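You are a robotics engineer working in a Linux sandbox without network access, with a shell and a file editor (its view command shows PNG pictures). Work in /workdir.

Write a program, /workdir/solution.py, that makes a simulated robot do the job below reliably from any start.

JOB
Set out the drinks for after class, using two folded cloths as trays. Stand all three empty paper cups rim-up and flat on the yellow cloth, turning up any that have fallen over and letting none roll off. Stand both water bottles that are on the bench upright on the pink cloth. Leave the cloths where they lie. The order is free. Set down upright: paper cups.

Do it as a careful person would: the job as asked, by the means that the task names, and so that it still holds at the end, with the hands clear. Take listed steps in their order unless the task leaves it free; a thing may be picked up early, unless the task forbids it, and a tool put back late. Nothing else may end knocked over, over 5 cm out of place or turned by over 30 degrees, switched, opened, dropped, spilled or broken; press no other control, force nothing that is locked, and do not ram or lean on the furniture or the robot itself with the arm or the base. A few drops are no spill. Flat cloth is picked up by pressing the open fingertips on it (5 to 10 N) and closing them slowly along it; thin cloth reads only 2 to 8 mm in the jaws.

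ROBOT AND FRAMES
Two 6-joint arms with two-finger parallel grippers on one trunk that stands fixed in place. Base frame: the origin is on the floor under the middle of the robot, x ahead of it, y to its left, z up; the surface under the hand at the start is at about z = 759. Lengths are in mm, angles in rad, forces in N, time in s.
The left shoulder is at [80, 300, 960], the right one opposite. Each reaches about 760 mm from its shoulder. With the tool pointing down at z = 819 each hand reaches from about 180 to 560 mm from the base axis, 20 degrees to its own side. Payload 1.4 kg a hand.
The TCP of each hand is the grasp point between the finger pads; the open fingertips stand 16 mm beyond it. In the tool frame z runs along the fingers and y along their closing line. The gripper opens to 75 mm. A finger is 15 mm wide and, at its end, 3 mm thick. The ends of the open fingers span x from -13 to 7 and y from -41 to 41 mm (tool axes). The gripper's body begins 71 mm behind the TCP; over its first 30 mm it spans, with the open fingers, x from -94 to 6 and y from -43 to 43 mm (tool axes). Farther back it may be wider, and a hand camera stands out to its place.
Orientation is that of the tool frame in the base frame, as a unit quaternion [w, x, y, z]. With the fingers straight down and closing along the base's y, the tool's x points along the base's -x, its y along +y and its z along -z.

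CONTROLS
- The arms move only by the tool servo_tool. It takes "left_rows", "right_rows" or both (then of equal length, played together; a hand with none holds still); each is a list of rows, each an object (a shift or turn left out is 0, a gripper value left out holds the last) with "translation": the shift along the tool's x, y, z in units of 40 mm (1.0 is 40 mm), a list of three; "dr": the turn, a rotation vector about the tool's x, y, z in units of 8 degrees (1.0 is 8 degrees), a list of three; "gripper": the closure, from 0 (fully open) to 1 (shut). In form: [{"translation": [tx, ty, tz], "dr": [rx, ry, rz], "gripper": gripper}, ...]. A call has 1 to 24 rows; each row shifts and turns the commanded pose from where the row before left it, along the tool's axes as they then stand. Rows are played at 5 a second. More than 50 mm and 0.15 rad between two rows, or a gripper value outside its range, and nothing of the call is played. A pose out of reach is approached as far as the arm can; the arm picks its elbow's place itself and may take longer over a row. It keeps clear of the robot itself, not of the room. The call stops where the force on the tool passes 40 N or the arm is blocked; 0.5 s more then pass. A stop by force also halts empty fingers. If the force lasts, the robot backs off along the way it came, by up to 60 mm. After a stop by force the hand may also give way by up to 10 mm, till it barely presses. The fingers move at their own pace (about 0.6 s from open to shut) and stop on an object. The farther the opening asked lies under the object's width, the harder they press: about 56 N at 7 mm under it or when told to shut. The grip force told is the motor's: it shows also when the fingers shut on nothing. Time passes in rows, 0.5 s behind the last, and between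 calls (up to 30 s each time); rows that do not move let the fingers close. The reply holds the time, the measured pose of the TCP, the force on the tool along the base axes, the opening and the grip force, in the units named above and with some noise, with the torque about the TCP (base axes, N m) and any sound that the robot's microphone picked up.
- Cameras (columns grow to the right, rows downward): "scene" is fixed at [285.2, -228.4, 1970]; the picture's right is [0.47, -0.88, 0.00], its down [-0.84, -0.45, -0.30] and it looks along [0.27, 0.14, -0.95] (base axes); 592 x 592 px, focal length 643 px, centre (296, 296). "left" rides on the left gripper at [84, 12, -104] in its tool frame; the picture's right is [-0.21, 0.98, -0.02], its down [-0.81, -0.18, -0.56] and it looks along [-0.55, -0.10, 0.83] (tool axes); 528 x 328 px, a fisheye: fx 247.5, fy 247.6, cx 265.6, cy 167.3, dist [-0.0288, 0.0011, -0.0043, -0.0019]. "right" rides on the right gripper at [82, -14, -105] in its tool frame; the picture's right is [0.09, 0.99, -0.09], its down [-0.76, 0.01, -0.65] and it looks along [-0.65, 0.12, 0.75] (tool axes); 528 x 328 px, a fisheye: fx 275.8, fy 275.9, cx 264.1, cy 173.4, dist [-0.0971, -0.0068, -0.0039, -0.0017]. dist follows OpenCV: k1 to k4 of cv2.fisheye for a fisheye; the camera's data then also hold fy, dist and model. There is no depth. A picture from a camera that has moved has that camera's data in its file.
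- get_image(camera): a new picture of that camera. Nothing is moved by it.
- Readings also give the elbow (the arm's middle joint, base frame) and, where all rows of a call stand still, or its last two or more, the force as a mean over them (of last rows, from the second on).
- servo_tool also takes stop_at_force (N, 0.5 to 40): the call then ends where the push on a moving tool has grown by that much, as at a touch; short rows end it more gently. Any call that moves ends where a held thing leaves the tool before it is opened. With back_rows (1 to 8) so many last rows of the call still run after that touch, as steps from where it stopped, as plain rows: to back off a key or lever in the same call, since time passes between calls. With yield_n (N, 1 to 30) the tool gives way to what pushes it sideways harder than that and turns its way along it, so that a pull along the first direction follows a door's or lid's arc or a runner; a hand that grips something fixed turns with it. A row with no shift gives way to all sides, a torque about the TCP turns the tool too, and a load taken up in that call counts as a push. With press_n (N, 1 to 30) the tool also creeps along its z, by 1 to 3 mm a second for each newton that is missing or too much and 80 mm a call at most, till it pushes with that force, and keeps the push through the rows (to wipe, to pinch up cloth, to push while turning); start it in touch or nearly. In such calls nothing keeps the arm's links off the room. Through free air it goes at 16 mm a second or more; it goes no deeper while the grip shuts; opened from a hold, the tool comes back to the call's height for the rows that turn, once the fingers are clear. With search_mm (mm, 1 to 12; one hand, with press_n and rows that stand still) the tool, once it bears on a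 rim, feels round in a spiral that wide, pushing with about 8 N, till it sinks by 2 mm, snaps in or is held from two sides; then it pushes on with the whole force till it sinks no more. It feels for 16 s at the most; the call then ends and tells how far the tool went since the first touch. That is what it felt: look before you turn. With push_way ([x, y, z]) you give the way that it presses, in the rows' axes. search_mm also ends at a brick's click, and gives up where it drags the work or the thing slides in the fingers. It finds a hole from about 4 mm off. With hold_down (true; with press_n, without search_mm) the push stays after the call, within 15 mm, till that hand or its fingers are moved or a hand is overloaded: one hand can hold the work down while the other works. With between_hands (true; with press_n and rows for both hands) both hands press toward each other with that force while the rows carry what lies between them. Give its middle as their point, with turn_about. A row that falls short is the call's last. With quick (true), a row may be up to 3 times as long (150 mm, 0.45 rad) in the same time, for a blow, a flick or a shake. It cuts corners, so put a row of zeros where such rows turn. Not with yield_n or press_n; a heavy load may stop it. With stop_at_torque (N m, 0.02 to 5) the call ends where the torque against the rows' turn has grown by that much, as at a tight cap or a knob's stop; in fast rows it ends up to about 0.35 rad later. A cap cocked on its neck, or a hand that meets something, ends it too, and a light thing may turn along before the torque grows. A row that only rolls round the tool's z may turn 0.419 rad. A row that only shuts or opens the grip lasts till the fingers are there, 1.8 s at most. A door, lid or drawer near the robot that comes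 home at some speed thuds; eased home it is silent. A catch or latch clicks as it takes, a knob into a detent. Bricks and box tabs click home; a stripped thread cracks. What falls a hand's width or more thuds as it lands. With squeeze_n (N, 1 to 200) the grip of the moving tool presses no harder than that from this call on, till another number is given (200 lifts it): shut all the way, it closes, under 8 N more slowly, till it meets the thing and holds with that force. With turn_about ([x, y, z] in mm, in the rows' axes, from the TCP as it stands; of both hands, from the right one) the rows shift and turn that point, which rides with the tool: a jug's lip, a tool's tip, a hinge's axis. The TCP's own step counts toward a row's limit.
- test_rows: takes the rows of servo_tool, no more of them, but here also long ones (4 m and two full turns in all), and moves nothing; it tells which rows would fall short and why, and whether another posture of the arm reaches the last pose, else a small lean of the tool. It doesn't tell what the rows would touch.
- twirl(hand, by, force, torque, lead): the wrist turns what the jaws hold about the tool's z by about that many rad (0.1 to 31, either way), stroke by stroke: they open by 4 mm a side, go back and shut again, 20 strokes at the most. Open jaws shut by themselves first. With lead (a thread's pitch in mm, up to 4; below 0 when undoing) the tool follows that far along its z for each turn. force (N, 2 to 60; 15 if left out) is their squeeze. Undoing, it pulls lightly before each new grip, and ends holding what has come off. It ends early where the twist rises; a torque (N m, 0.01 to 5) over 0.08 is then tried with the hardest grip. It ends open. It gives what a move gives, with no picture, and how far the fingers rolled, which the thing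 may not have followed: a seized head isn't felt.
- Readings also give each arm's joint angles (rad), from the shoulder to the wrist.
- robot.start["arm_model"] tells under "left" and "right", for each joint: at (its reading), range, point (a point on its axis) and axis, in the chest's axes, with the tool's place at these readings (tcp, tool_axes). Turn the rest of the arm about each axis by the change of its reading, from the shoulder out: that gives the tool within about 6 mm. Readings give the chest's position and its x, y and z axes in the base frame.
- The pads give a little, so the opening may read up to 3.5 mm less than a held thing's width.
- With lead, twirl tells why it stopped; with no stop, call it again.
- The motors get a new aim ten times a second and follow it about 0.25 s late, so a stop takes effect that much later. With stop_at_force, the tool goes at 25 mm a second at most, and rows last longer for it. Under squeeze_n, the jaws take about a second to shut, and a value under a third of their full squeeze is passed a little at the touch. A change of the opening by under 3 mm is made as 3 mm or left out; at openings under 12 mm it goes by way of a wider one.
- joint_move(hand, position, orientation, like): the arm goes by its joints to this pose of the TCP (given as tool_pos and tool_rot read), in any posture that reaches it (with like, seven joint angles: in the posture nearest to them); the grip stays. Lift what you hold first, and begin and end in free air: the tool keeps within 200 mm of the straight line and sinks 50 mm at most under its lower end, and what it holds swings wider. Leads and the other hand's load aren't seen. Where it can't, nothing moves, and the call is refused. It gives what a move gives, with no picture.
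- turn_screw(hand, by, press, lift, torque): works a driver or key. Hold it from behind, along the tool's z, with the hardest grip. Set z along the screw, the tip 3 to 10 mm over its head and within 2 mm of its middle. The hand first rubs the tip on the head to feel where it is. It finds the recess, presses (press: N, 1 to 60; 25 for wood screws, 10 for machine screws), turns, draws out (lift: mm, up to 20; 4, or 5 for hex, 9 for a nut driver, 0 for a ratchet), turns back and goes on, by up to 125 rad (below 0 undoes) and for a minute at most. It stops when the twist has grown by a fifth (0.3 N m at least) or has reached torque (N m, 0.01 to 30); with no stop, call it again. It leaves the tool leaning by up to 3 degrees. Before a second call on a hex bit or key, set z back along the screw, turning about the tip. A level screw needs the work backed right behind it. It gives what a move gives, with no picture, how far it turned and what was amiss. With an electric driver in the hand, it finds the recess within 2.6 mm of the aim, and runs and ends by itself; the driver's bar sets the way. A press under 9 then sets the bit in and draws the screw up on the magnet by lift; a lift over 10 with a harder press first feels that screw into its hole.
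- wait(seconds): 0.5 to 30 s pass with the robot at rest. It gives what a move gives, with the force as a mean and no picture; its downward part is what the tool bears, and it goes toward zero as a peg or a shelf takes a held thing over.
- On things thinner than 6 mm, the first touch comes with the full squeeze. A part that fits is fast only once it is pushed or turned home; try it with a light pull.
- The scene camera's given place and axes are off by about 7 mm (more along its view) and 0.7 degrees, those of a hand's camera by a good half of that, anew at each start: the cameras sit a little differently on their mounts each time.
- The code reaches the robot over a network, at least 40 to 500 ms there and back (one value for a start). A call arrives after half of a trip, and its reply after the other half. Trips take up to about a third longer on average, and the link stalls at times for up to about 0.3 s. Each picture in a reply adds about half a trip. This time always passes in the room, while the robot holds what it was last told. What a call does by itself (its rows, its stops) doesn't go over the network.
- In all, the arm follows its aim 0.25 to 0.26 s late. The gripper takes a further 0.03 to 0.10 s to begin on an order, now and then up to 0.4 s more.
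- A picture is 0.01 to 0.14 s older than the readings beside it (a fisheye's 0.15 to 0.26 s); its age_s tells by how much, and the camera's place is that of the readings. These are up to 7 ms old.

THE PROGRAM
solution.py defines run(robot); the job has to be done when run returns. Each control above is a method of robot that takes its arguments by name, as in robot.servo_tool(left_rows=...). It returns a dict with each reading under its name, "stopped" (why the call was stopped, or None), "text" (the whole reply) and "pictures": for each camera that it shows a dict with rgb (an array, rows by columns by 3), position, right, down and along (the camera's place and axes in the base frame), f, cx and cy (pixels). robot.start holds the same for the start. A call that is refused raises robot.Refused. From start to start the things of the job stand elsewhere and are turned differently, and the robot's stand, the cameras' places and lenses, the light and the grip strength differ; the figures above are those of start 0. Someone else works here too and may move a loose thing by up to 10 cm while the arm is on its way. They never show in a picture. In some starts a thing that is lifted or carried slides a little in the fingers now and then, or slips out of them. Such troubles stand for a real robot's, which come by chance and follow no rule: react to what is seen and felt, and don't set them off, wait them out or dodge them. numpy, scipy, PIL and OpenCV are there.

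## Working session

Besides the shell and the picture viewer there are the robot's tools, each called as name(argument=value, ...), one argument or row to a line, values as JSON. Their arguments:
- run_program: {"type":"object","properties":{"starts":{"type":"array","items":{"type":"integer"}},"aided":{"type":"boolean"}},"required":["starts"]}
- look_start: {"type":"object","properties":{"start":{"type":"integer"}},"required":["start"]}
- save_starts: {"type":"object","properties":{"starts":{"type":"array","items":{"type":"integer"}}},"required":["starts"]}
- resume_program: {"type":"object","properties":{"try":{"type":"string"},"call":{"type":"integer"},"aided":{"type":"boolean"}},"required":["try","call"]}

Start 0 reads:
time_s: 0.0
left_tool_pos: [399.6, 299.5, 886.6]
left_tool_rot: [0.006, 0.004, 1.0, 0.003]
left_force: [-0.7, -0.5, -0.3]
left_moment: [-0.02, 0.0, -0.01]
left_width: 75.0
left_grip_force: 0.1
left_joint angles: [0.005, 0.463, 0.0, 1.625, 1.042, 1.576, -0.005]
left_elbow: [198.1, 298.9, 1195.8]
right_tool_pos: [397.9, -300.7, 884.6]
right_tool_rot: [0.002, -0.001, 1.0, 0.003]
right_force: [0.0, -0.4, 0.1]
right_moment: [0.06, -0.02, 0.02]
right_width: 75.0
right_grip_force: 0.1
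right_joint angles: [-0.003, 0.466, 0.0, 1.628, 1.042, 1.566, -0.005]
right_elbow: [198.9, -300.9, 1195.9]
chest position: [0.1, 0.1, 959.8]
chest axes: [[1.0, 0.0, 0.0], [0.0, 1.0, 0.0], [0.0, 0.0, 1.0]]
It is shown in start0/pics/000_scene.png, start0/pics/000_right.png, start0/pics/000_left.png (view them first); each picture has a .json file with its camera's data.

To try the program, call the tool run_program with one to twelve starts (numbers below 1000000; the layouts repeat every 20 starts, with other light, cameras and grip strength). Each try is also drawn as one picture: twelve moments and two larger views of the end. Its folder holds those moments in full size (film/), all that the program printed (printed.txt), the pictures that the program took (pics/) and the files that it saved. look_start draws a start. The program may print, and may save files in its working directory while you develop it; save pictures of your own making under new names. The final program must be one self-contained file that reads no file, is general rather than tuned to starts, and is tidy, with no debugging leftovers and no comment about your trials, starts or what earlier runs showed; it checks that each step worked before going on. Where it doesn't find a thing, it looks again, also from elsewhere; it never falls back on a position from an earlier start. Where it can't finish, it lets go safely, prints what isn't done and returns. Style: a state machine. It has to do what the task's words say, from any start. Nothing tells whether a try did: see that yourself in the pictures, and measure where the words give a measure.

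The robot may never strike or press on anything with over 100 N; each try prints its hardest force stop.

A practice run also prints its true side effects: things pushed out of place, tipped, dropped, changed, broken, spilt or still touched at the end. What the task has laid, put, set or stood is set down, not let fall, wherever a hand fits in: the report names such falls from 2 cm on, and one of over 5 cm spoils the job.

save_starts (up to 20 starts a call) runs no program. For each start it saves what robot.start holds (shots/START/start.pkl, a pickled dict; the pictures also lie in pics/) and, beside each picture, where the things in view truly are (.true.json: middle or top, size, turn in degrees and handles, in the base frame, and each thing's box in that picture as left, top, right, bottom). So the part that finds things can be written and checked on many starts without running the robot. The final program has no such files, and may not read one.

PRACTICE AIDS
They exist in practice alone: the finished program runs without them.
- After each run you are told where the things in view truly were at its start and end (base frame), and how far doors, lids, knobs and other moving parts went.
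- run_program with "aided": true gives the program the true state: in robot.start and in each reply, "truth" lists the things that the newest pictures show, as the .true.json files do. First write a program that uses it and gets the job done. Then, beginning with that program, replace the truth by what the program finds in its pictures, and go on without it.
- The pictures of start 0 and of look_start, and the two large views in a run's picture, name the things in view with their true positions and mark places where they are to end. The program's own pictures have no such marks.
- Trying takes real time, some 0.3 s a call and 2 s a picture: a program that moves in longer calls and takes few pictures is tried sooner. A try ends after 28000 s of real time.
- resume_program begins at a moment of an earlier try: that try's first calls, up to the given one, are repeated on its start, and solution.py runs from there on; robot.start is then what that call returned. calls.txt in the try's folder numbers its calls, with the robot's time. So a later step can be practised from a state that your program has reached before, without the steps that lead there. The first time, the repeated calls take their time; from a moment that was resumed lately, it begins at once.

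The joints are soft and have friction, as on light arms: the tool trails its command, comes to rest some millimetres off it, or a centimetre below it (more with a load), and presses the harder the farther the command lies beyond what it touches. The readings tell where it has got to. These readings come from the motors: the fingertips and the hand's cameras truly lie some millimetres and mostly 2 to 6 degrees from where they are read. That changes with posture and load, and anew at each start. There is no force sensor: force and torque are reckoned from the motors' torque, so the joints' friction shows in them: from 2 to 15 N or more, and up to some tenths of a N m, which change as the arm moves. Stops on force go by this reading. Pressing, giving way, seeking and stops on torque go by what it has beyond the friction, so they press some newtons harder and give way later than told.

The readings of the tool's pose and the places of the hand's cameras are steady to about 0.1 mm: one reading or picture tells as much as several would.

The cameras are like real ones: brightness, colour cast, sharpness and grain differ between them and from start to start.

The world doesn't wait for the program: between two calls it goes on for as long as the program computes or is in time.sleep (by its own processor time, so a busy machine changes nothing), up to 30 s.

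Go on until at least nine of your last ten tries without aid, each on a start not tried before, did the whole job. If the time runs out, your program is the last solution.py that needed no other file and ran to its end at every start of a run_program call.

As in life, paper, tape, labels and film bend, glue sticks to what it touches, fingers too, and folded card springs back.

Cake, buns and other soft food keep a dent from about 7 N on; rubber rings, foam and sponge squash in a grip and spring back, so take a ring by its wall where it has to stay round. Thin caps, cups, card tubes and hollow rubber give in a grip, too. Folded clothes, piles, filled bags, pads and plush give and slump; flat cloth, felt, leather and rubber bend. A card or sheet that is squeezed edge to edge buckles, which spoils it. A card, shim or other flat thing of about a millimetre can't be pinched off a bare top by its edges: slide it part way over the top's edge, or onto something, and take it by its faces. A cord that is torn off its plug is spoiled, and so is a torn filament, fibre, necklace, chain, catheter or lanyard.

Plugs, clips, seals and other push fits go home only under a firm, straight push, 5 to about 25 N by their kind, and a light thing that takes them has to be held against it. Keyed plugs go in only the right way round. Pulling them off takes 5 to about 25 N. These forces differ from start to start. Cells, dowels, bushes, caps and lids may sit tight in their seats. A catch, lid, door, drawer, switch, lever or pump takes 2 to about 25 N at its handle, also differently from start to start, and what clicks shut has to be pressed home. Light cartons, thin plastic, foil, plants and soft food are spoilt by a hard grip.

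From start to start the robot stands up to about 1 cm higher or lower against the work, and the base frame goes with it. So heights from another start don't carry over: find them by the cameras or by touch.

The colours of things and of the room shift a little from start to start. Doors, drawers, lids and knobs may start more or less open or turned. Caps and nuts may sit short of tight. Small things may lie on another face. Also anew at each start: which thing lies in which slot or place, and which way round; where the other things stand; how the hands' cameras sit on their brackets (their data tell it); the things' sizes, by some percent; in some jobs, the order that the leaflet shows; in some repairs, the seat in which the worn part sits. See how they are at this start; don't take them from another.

```bash
cd /workdir; ls -laR . | head -50; cat start0/pics/*.json; nproc; free -g; python3 -c "import cv2, numpy, scipy; print(cv2.__version__, numpy.__version__, scipy.__version__)"; python3 --version; pip list 2>/dev/null
```

```text
.:
total 16
drwxr-xr-x  4 agent agent 4096 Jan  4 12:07 .
drwxr-xr-x 22 root  root  4096 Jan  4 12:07 ..
drwxr-xr-x  2 agent agent 4096 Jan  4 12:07 pics
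drwxr-xr-x  3 agent agent 4096 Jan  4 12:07 start0

./pics:
total 8
drwxr-xr-x 2 agent agent 4096 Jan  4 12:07 .
drwxr-xr-x 4 agent agent 4096 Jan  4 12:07 ..

./start0:
total 12
drwxr-xr-x 3 agent agent 4096 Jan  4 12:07 .
drwxr-xr-x 4 agent agent 4096 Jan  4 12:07 ..
drwxr-xr-x 2 agent agent 4096 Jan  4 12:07 pics

./start0/pics:
total 1128
drwxr-xr-x 2 agent agent   4096 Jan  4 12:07 .
drwxr-xr-x 3 agent agent   4096 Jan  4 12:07 ..
-rw-r--r-- 1 agent agent    272 Jan  1  1970 000_left.json
-rw-r--r-- 1 agent agent 248430 Jan  1  1970 000_left.png
-rw-r--r-- 1 agent agent    274 Jan  1  1970 000_right.json
-rw-r--r-- 1 agent agent 261922 Jan  1  1970 000_right.png
-rw-r--r-- 1 agent agent    194 Jan  1  1970 000_scene.json
-rw-r--r-- 1 agent agent 619388 Jan  1  1970 000_scene.png
{"position": [314.3, 313.1, 989.9], "right": [0.2144, 0.9763, 0.0273], "down": [0.7998, -0.1915, 0.5687], "along": [0.5606, -0.1001, -0.822], "f": 247.5, "cx": 265.6, "cy": 167.3, "fy": 247.6, "dist": [-0.0288, 0.0011, -0.0043, -0.0019], "model": "fisheye", "age_s": 0.18}{"position": [315.3, -315.5, 988.7], "right": [-0.092, 0.9917, 0.0908], "down": [0.7547, 0.0099, 0.6559], "along": [0.6496, 0.1288, -0.7493], "f": 275.8, "cx": 264.1, "cy": 173.4, "fy": 275.9, "dist": [-0.0971, -0.0068, -0.0039, -0.0017], "model": "fisheye", "age_s": 0.175}{"position": [285.2, -228.4, 1970.0], "right": [0.4713, -0.882, 0.0], "down": [-0.841, -0.4494, -0.3012], "along": [0.2656, 0.142, -0.9536], "f": 643.3, "cx": 296.0, "cy": 296.0, "age_s": 0.049}2
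               total        used        free      shared  buff/cache   available
Mem:               3           0           3           0           0           3
Swap:              0           0           0
4.12.0 2.3.5 1.16.1
Python 3.13.15
```

View /workdir/start0/pics/000_scene.png

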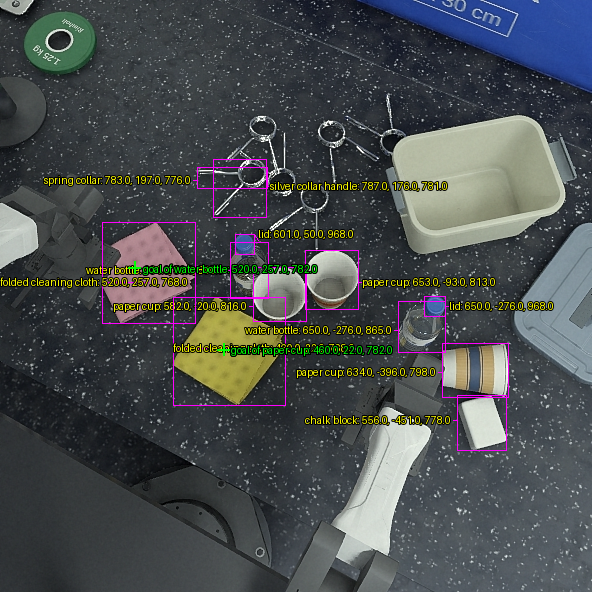

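View /workdir/start0/pics/000_right.png

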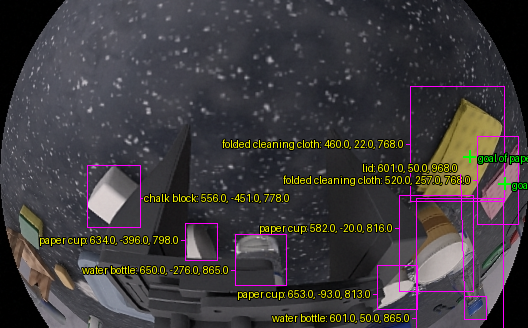

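View /workdir/start0/pics/000_left.png

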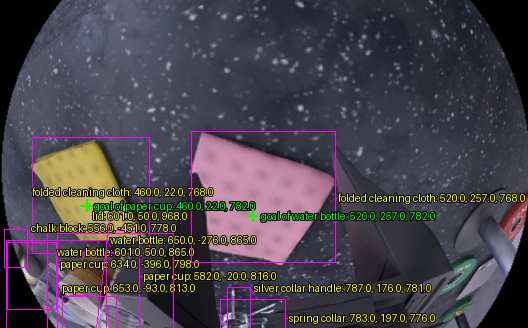

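save_starts(
  starts=[0,1,2,3,4,5,6,7,8,9,10,11,12,13,14,15,16,17,18,19],
)

```text
shots/0: start.pkl, pics/000_scene.true.json, pics/000_right.true.json, pics/000_left.true.json
shots/1: start.pkl, pics/000_scene.true.json, pics/000_right.true.json, pics/000_left.true.json
shots/2: start.pkl, pics/000_scene.true.json, pics/000_right.true.json, pics/000_left.true.json
shots/3: start.pkl, 
shots/4: start.pkl, pics/000_scene.true.json, pics/000_right.true.json, pics/000_left.true.json
shots/5: start.pkl, pics/000_scene.true.json, pics/000_right.true.json, pics/000_left.true.json
shots/6: start.pkl, 
shots/7: start.pkl, pics/000_scene.true.json, pics/000_right.true.json, pics/000_left.true.json
shots/8: start.pkl, pics/000_scene.true.json, pics/000_right.true.json, pics/000_left.true.json
shots/9: start.pkl, pics/000_scene.true.json, pics/000_right.true.json, pics/000_left.true.json
shots/10: start.pkl, pics/000_scene.true.json, pics/000_right.true.json, pics/000_left.true.json
shots/11: start.pkl, pics/000_scene.true.json, pics/000_right.true.json, pics/000_left.true.json
shots/12: start.pkl, 
shots/13: start.pkl, pics/000_scene.true.json, pics/000_right.true.json, pics/000_left.true.json
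shots/14: start.pkl, pics/000_scene.true.json, pics/000_right.true.json, pics/000_left.true.json
shots/15: start.pkl, pics/000_scene.true.json, pics/000_right.true.json, pics/000_left.true.json
shots/16: start.pkl, pics/000_scene.true.json, pics/000_right.true.json, pics/000_left.true.json
shots/17: start.pkl, pics/000_scene.true.json, pics/000_right.true.json, pics/000_left.true.json
shots/18: start.pkl, pics/000_scene.true.json, pics/000_right.true.json, pics/000_left.true.json
shots/19: start.pkl, 
```

```bash
cd /workdir; ls -R shots/0 shots/3; cat shots/0/pics/000_scene.true.json; python3 -c "
import pickle
d=pickle.load(open('shots/0/start.pkl','rb'))
for k,v in d.items():
    if k!='pictures': print(k,':',v)
for k,v in d['pictures'].items():
    print(k,{a:(b if a!='rgb' else b.shape) for a,b in v.items()})
"
```

```text
shots/0:
pics
start.pkl

shots/0/pics:
000_left.json
000_left.png
000_left.true.json
000_right.json
000_right.png
000_right.true.json
000_scene.json
000_scene.png
000_scene.true.json

shots/3:
pics
start.pkl

shots/3/pics:
000_left.json
000_left.png
000_right.json
000_right.png
000_scene.json
000_scene.png
{"time_s": 0.0, "things": [{"name": "paper cup", "centre": [582.0, -20.0, 816.0], "size": [96.0, 94.0, 109.0], "yaw": 87.0, "tilt": 6, "foot_top_z": [755.0, 877.0], "box": [253, 267, 306, 321]}, {"name": "folded cleaning cloth", "centre": [460.0, 22.0, 768.0], "corners": [[539.0, 101.0, 772.0], [391.0, 110.0, 772.0], [381.0, -57.0, 772.0], [529.0, -66.0, 772.0]], "top_z": 778.0, "box": [173, 297, 285, 405]}, {"name": "paper cup", "centre": [634.0, -396.0, 798.0], "size": [96.0, 94.0, 109.0], "yaw": 18.0, "tilt": 82, "foot_top_z": [724.0, 872.0], "box": [442, 343, 508, 397]}, {"name": "paper cup", "centre": [653.0, -93.0, 813.0], "size": [96.0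, 94.0, 109.0], "yaw": 178.0, "tilt": 0, "foot_top_z": [759.0, 867.0], "box": [305, 250, 358, 309]}, {"name": "water bottle", "centre": [601.0, 50.0, 865.0], "size": [64.0, 64.0, 213.0], "yaw": 80.0, "tilt": 0, "foot_top_z": [758.0, 971.0], "box": [230, 242, 268, 298]}, {"name": "folded cleaning cloth", "centre": [520.0, 257.0, 768.0], "corners": [[630.0, 275.0, 772.0], [489.0, 364.0, 772.0], [410.0, 238.0, 772.0], [552.0, 150.0, 772.0]], "top_z": 778.0, "box": [102, 222, 195, 323]}, {"name": "water bottle", "centre": [650.0, -276.0, 865.0], "size": [64.0, 64.0, 213.0], "yaw": 143.0, "tilt": 0, "foot_top_z": [758.0, 971.0], "box": [398, 301, 445, 352]}, {"name": "chalk block", "centre": [556.0, -451.0, 778.0], "size": [60.0, 85.0, 40.0], "yaw": -48.0, "tilt": 0, "foot_top_z": [758.0, 798.0], "box": [457, 395, 506, 450]}, {"name": "lid", "centre": [650.0, -276.0, 968.0], "size": [32.0, 32.0, 13.0], "yaw": 143.0, "tilt": 0, "foot_top_z": [962.0, 975.0], "box": [424, 296, 445, 316]}, {"name": "lid", "centre": [601.0, 50.0, 968.0], "size": [32.0, 32.0, 13.0], "yaw": 80.0, "tilt": 0, "foot_top_z": [962.0, 975.0], "box": [235, 234, 254, 254]}, {"name": "silver collar handle", "centre": [787.0, 176.0, 781.0], "handles": [[712.0, 184.0, 770.0]], "moves": "turns", "axis": [0.14, -0.07, -0.99], "pivot": [805.0, 161.0, 783.0], "now": -0.0, "shut_open": [0.0, 42.0], "box": [213, 159, 266, 217]}, {"name": "spring collar", "centre": [783.0, 197.0, 776.0], "size": [136.0, 84.0, 19.0], "yaw": 139.0, "tilt": 9, "foot_top_z": [754.0, 797.0], "box": [197, 167, 267, 188]}]}stopped : None
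text : time_s: 0.0
left_tool_pos: [399.6, 299.5, 886.6]
left_tool_rot: [0.006, 0.004, 1.0, 0.003]
left_force: [-0.7, -0.5, -0.3]
left_moment: [-0.02, 0.0, -0.01]
left_width: 75.0
left_grip_force: 0.1
left_joint angles: [0.005, 0.463, 0.0, 1.625, 1.042, 1.576, -0.005]
left_elbow: [198.1, 298.9, 1195.8]
right_tool_pos: [397.9, -300.7, 884.6]
right_tool_rot: [0.002, -0.001, 1.0, 0.003]
right_force: [0.0, -0.4, 0.1]
right_moment: [0.06, -0.02, 0.02]
right_width: 75.0
right_grip_force: 0.1
right_joint angles: [-0.003, 0.466, 0.0, 1.628, 1.042, 1.566, -0.005]
right_elbow: [198.9, -300.9, 1195.9]
chest position: [0.1, 0.1, 959.8]
chest axes: [[1.0, 0.0, 0.0], [0.0, 1.0, 0.0], [0.0, 0.0, 1.0]]
time_s : 0.0
left_tool_pos : [399.6, 299.5, 886.6]
left_tool_rot : [0.006, 0.004, 1.0, 0.003]
left_force : [-0.7, -0.5, -0.3]
left_moment : [-0.02, 0.0, -0.01]
left_width : 75.0
left_grip_force : 0.1
left_joint angles : [0.005, 0.463, 0.0, 1.625, 1.042, 1.576, -0.005]
left_elbow : [198.1, 298.9, 1195.8]
right_tool_pos : [397.9, -300.7, 884.6]
right_tool_rot : [0.002, -0.001, 1.0, 0.003]
right_force : [0.0, -0.4, 0.1]
right_moment : [0.06, -0.02, 0.02]
right_width : 75.0
right_grip_force : 0.1
right_joint angles : [-0.003, 0.466, 0.0, 1.628, 1.042, 1.566, -0.005]
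right_elbow : [198.9, -300.9, 1195.9]
chest position : [0.1, 0.1, 959.8]
chest axes : [[1.0, 0.0, 0.0], [0.0, 1.0, 0.0], [0.0, 0.0, 1.0]]
arm_model : {'left': {'at': [0.00454, 0.46304, 0.0, 1.62455, 1.04196, 1.57621, -0.00454], 'range': [[-2.58309, 3.01942], [-1.53589, 2.05949], [0.0, 0.0], [0.03491, 3.05433], [-1.53589, 1.53589], [0.03491, 3.10669], [-2.05949, 2.05949]], 'point': [[60.0, 300.0, -40.9], [80.0, 299.9, 0.0], [80.0, 299.9, 0.0], [197.9, 299.3, 236.2], [440.6, 298.2, 167.3], [480.9, 298.1, 93.8], [441.9, 298.4, 58.0]], 'axis': [[0.0, 0.0, -1.0], [0.0046, 1.0, 0.0], [0.0, 0.0, 0.0], [0.0046, 1.0, 0.0], [0.0046, 1.0, 0.0], [0.9999, -0.0046, 0.0121], [-0.0121, -0.0053, 0.9999]], 'slides': [False, False, False, False, False, False, False], 'tcp': [399.5, 299.5, -73.5], 'tool_axes': [[-0.9999, 0.0091, -0.012], [0.009, 0.9999, 0.0054], [0.0121, 0.0053, -0.9999]]}, 'right': {'at': [-0.00401, 0.46653, 0.0, 1.62857, 1.04249, 1.56573, -0.00559], 'range': [[-2.58309, 3.01942], [-1.53589, 2.05949], [0.0, 0.0], [0.03491, 3.05433], [-1.53589, 1.53589], [0.03491, 3.10669], [-2.05949, 2.05949]], 'point': [[60.0, -300.0, -40.9], [80.0, -300.1, 0.0], [80.0, -300.1, 0.0], [198.7, -300.5, 235.8], [440.9, -301.5, 165.1], [480.7, -301.7, 91.3], [441.3, -301.3, 55.8]], 'axis': [[0.0, 0.0, 1.0], [0.004, 1.0, 0.0], [0.0, 0.0, 0.0], [0.004, 1.0, 0.0], [0.004, 1.0, 0.0], [-1.0, 0.004, -0.0041], [0.0041, 0.0051, -1.0]], 'slides': [False, False, False, False, False, False, False], 'tcp': [397.9, -300.7, -75.4], 'tool_axes': [[-1.0, -0.0016, -0.0041], [-0.0016, 1.0, 0.0051], [0.0041, 0.0051, -1.0]]}}
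scene {'position': array([ 285.2, -228.4, 1970. ]), 'right': array([ 0.4713, -0.882 ,  0.    ]), 'down': array([-0.841 , -0.4494, -0.3012]), 'along': array([ 0.2656,  0.142 , -0.9536]), 'f': 643.3, 'cx': 296.0, 'cy': 296.0, 'age_s': 0.049, 'rgb': (592, 592, 3)}
right {'position': array([ 315.3, -315.5,  988.7]), 'right': array([-0.092 ,  0.9917,  0.0908]), 'down': array([0.7547, 0.0099, 0.6559]), 'along': array([ 0.6496,  0.1288, -0.7493]), 'f': 275.8, 'cx': 264.1, 'cy': 173.4, 'fy': 275.9, 'dist': array([-0.0971, -0.0068, -0.0039, -0.0017]), 'model': 'fisheye', 'age_s': 0.175, 'rgb': (328, 528, 3)}
left {'position': array([314.3, 313.1, 989.9]), 'right': array([0.2144, 0.9763, 0.0273]), 'down': array([ 0.7998, -0.1915,  0.5687]), 'along': array([ 0.5606, -0.1001, -0.822 ]), 'f': 247.5, 'cx': 265.6, 'cy': 167.3, 'fy': 247.6, 'dist': array([-0.0288,  0.0011, -0.0043, -0.0019]), 'model': 'fisheye', 'age_s': 0.18, 'rgb': (328, 528, 3)}
```

```bash
cd /workdir; mkdir -p my; python3 -c "
import pickle,numpy as np,cv2
for g in range(5):
    ims=[]
    for s in range(g*4,g*4+4):
        d=pickle.load(open(f'shots/{s}/start.pkl','rb'))
        im=d['pictures']['scene']['rgb'][:,:,::-1].copy()
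        cv2.putText(im,str(s),(10,30),0,1,(0,255,255),2)
        print(s,im.shape,{a:b for a,b in d['pictures']['scene'].items() if a!='rgb'})
        ims.append(cv2.resize(im,(740,740),interpolation=cv2.INTER_CUBIC))
    cv2.imwrite(f'my/g{g}.png',np.vstack([np.hstack(ims[:2]),np.hstack(ims[2:])]))
"
```

```text
0 (592, 592, 3) {'position': array([ 285.2, -228.4, 1970. ]), 'right': array([ 0.4713, -0.882 ,  0.    ]), 'down': array([-0.841 , -0.4494, -0.3012]), 'along': array([ 0.2656,  0.142 , -0.9536]), 'f': 643.3, 'cx': 296.0, 'cy': 296.0, 'age_s': 0.049}
1 (592, 592, 3) {'position': array([ 629.8, 1154.8, 1812.9]), 'right': array([-0.993 ,  0.1182,  0.    ]), 'down': array([ 0.0756,  0.6351, -0.7687]), 'along': array([-0.0909, -0.7633, -0.6396]), 'f': 813.3, 'cx': 296.0, 'cy': 296.0, 'age_s': 0.131}
2 (592, 592, 3) {'position': array([ 356.6,  371.4, 1982.7]), 'right': array([-0.9661, -0.258 ,  0.    ]), 'down': array([-0.2506,  0.9382, -0.2388]), 'along': array([ 0.0616, -0.2307, -0.9711]), 'f': 611.8, 'cx': 296.0, 'cy': 296.0, 'age_s': 0.105}
3 (592, 592, 3) {'position': array([ 358.5, -649.1, 1718.7]), 'right': array([ 0.9867, -0.1628,  0.    ]), 'down': array([-0.1229, -0.7452, -0.6554]), 'along': array([ 0.1067,  0.6467, -0.7552]), 'f': 598.9, 'cx': 296.0, 'cy': 296.0, 'age_s': 0.017}
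4 (592, 592, 3) {'position': array([ 478.8,  312.9, 1998.2]), 'right': array([-0.9602,  0.2792,  0.    ]), 'down': array([ 0.2749,  0.9453, -0.1754]), 'along': array([-0.049 , -0.1684, -0.9845]), 'f': 589.0, 'cx': 296.0, 'cy': 296.0, 'age_s': 0.092}
5 (592, 592, 3) {'position': array([  33.3,   15.5, 1494. ]), 'right': array([ 0.191 , -0.9816,  0.    ]), 'down': array([-0.7664, -0.1491, -0.6249]), 'along': array([ 0.6134,  0.1193, -0.7807]), 'f': 249.6, 'cx': 296.0, 'cy': 296.0, 'age_s': 0.045}
6 (592, 592, 3) {'position': array([ -70.1,  695.5, 1986.7]), 'right': array([-0.8323, -0.5543,  0.    ]), 'down': array([-0.4359,  0.6546, -0.6177]), 'along': array([ 0.3423, -0.5141, -0.7865]), 'f': 813.3, 'cx': 296.0, 'cy': 296.0, 'age_s': 0.086}
7 (592, 592, 3) {'position': array([ 375.8, -218.4, 1944.9]), 'right': array([ 0.7466, -0.6653,  0.    ]), 'down': array([-0.6477, -0.7269, -0.2282]), 'along': array([ 0.1518,  0.1704, -0.9736]), 'f': 626.4, 'cx': 296.0, 'cy': 296.0, 'age_s': 0.051}
8 (592, 592, 3) {'position': array([ 558.3,  320.7, 1943. ]), 'right': array([-0.9795,  0.2014,  0.    ]), 'down': array([ 0.1954,  0.9502, -0.2428]), 'along': array([-0.0489, -0.2378, -0.9701]), 'f': 673.9, 'cx': 296.0, 'cy': 296.0, 'age_s': 0.123}
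9 (592, 592, 3) {'position': array([ 115.6, -621.9, 2043.4]), 'right': array([ 0.905 , -0.4253,  0.    ]), 'down': array([-0.3369, -0.7169, -0.6104]), 'along': array([ 0.2596,  0.5524, -0.7921]), 'f': 725.2, 'cx': 296.0, 'cy': 296.0, 'age_s': 0.039}
10 (592, 592, 3) {'position': array([ 185.3,  -20.9, 1867.5]), 'right': array([ 0.0889, -0.996 ,  0.    ]), 'down': array([-0.9189, -0.082 , -0.3858]), 'along': array([ 0.3843,  0.0343, -0.9226]), 'f': 598.5, 'cx': 296.0, 'cy': 296.0, 'age_s': 0.087}
11 (592, 592, 3) {'position': array([ 131.5, -452.6, 1691.1]), 'right': array([ 0.8951, -0.4459,  0.    ]), 'down': array([-0.3064, -0.6151, -0.7265]), 'along': array([ 0.324 ,  0.6503, -0.6872]), 'f': 731.6, 'cx': 296.0, 'cy': 296.0, 'age_s': 0.071}
12 (592, 592, 3) {'position': array([ 179.1, -114.4, 1894.6]), 'right': array([ 0.4538, -0.8911,  0.    ]), 'down': array([-0.816 , -0.4156, -0.4017]), 'along': array([ 0.3579,  0.1823, -0.9158]), 'f': 591.1, 'cx': 296.0, 'cy': 296.0, 'age_s': 0.054}
13 (592, 592, 3) {'position': array([ 333.7,  614.4, 1798.9]), 'right': array([-0.9514, -0.308 ,  0.    ]), 'down': array([-0.267 ,  0.8248, -0.4985]), 'along': array([ 0.1535, -0.4742, -0.8669]), 'f': 606.2, 'cx': 296.0, 'cy': 296.0, 'age_s': 0.016}
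14 (592, 592, 3) {'position': array([ 246.9, -493.1, 1732.6]), 'right': array([ 0.8789, -0.4771,  0.    ]), 'down': array([-0.3661, -0.6744, -0.6413]), 'along': array([ 0.3059,  0.5636, -0.7673]), 'f': 536.1, 'cx': 296.0, 'cy': 296.0, 'age_s': 0.109}
15 (592, 592, 3) {'position': array([ 510.4, -579. , 1711.5]), 'right': array([0.9726, 0.2323, 0.    ]), 'down': array([ 0.1832, -0.7672, -0.6146]), 'along': array([-0.1428,  0.5978, -0.7888]), 'f': 615.6, 'cx': 296.0, 'cy': 296.0, 'age_s': 0.02}
16 (592, 592, 3) {'position': array([ 762.6,   40.8, 1954.7]), 'right': array([-0.4828,  0.8757,  0.    ]), 'down': array([ 0.8323,  0.4589, -0.311 ]), 'along': array([-0.2724, -0.1502, -0.9504]), 'f': 621.0, 'cx': 296.0, 'cy': 296.0, 'age_s': 0.025}
17 (592, 592, 3) {'position': array([ 697.6,  -68.3, 1897.6]), 'right': array([0.5499, 0.8352, 0.    ]), 'down': array([ 0.7908, -0.5207, -0.3217]), 'along': array([-0.2687,  0.1769, -0.9468]), 'f': 563.1, 'cx': 296.0, 'cy': 296.0, 'age_s': 0.052}
18 (592, 592, 3) {'position': array([  32.6,   -8.9, 1491.7]), 'right': array([-0.1124, -0.9937,  0.    ]), 'down': array([-0.7933,  0.0897, -0.6022]), 'along': array([ 0.5984, -0.0677, -0.7983]), 'f': 294.2, 'cx': 296.0, 'cy': 296.0, 'age_s': 0.119}
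19 (592, 592, 3) {'position': array([  321.3, -1409. ,  1951. ]), 'right': array([ 0.9805, -0.1964,  0.    ]), 'down': array([-0.108 , -0.5394, -0.8351]), 'along': array([ 0.164 ,  0.8188, -0.5501]), 'f': 813.3, 'cx': 296.0, 'cy': 296.0, 'age_s': 0.103}
```

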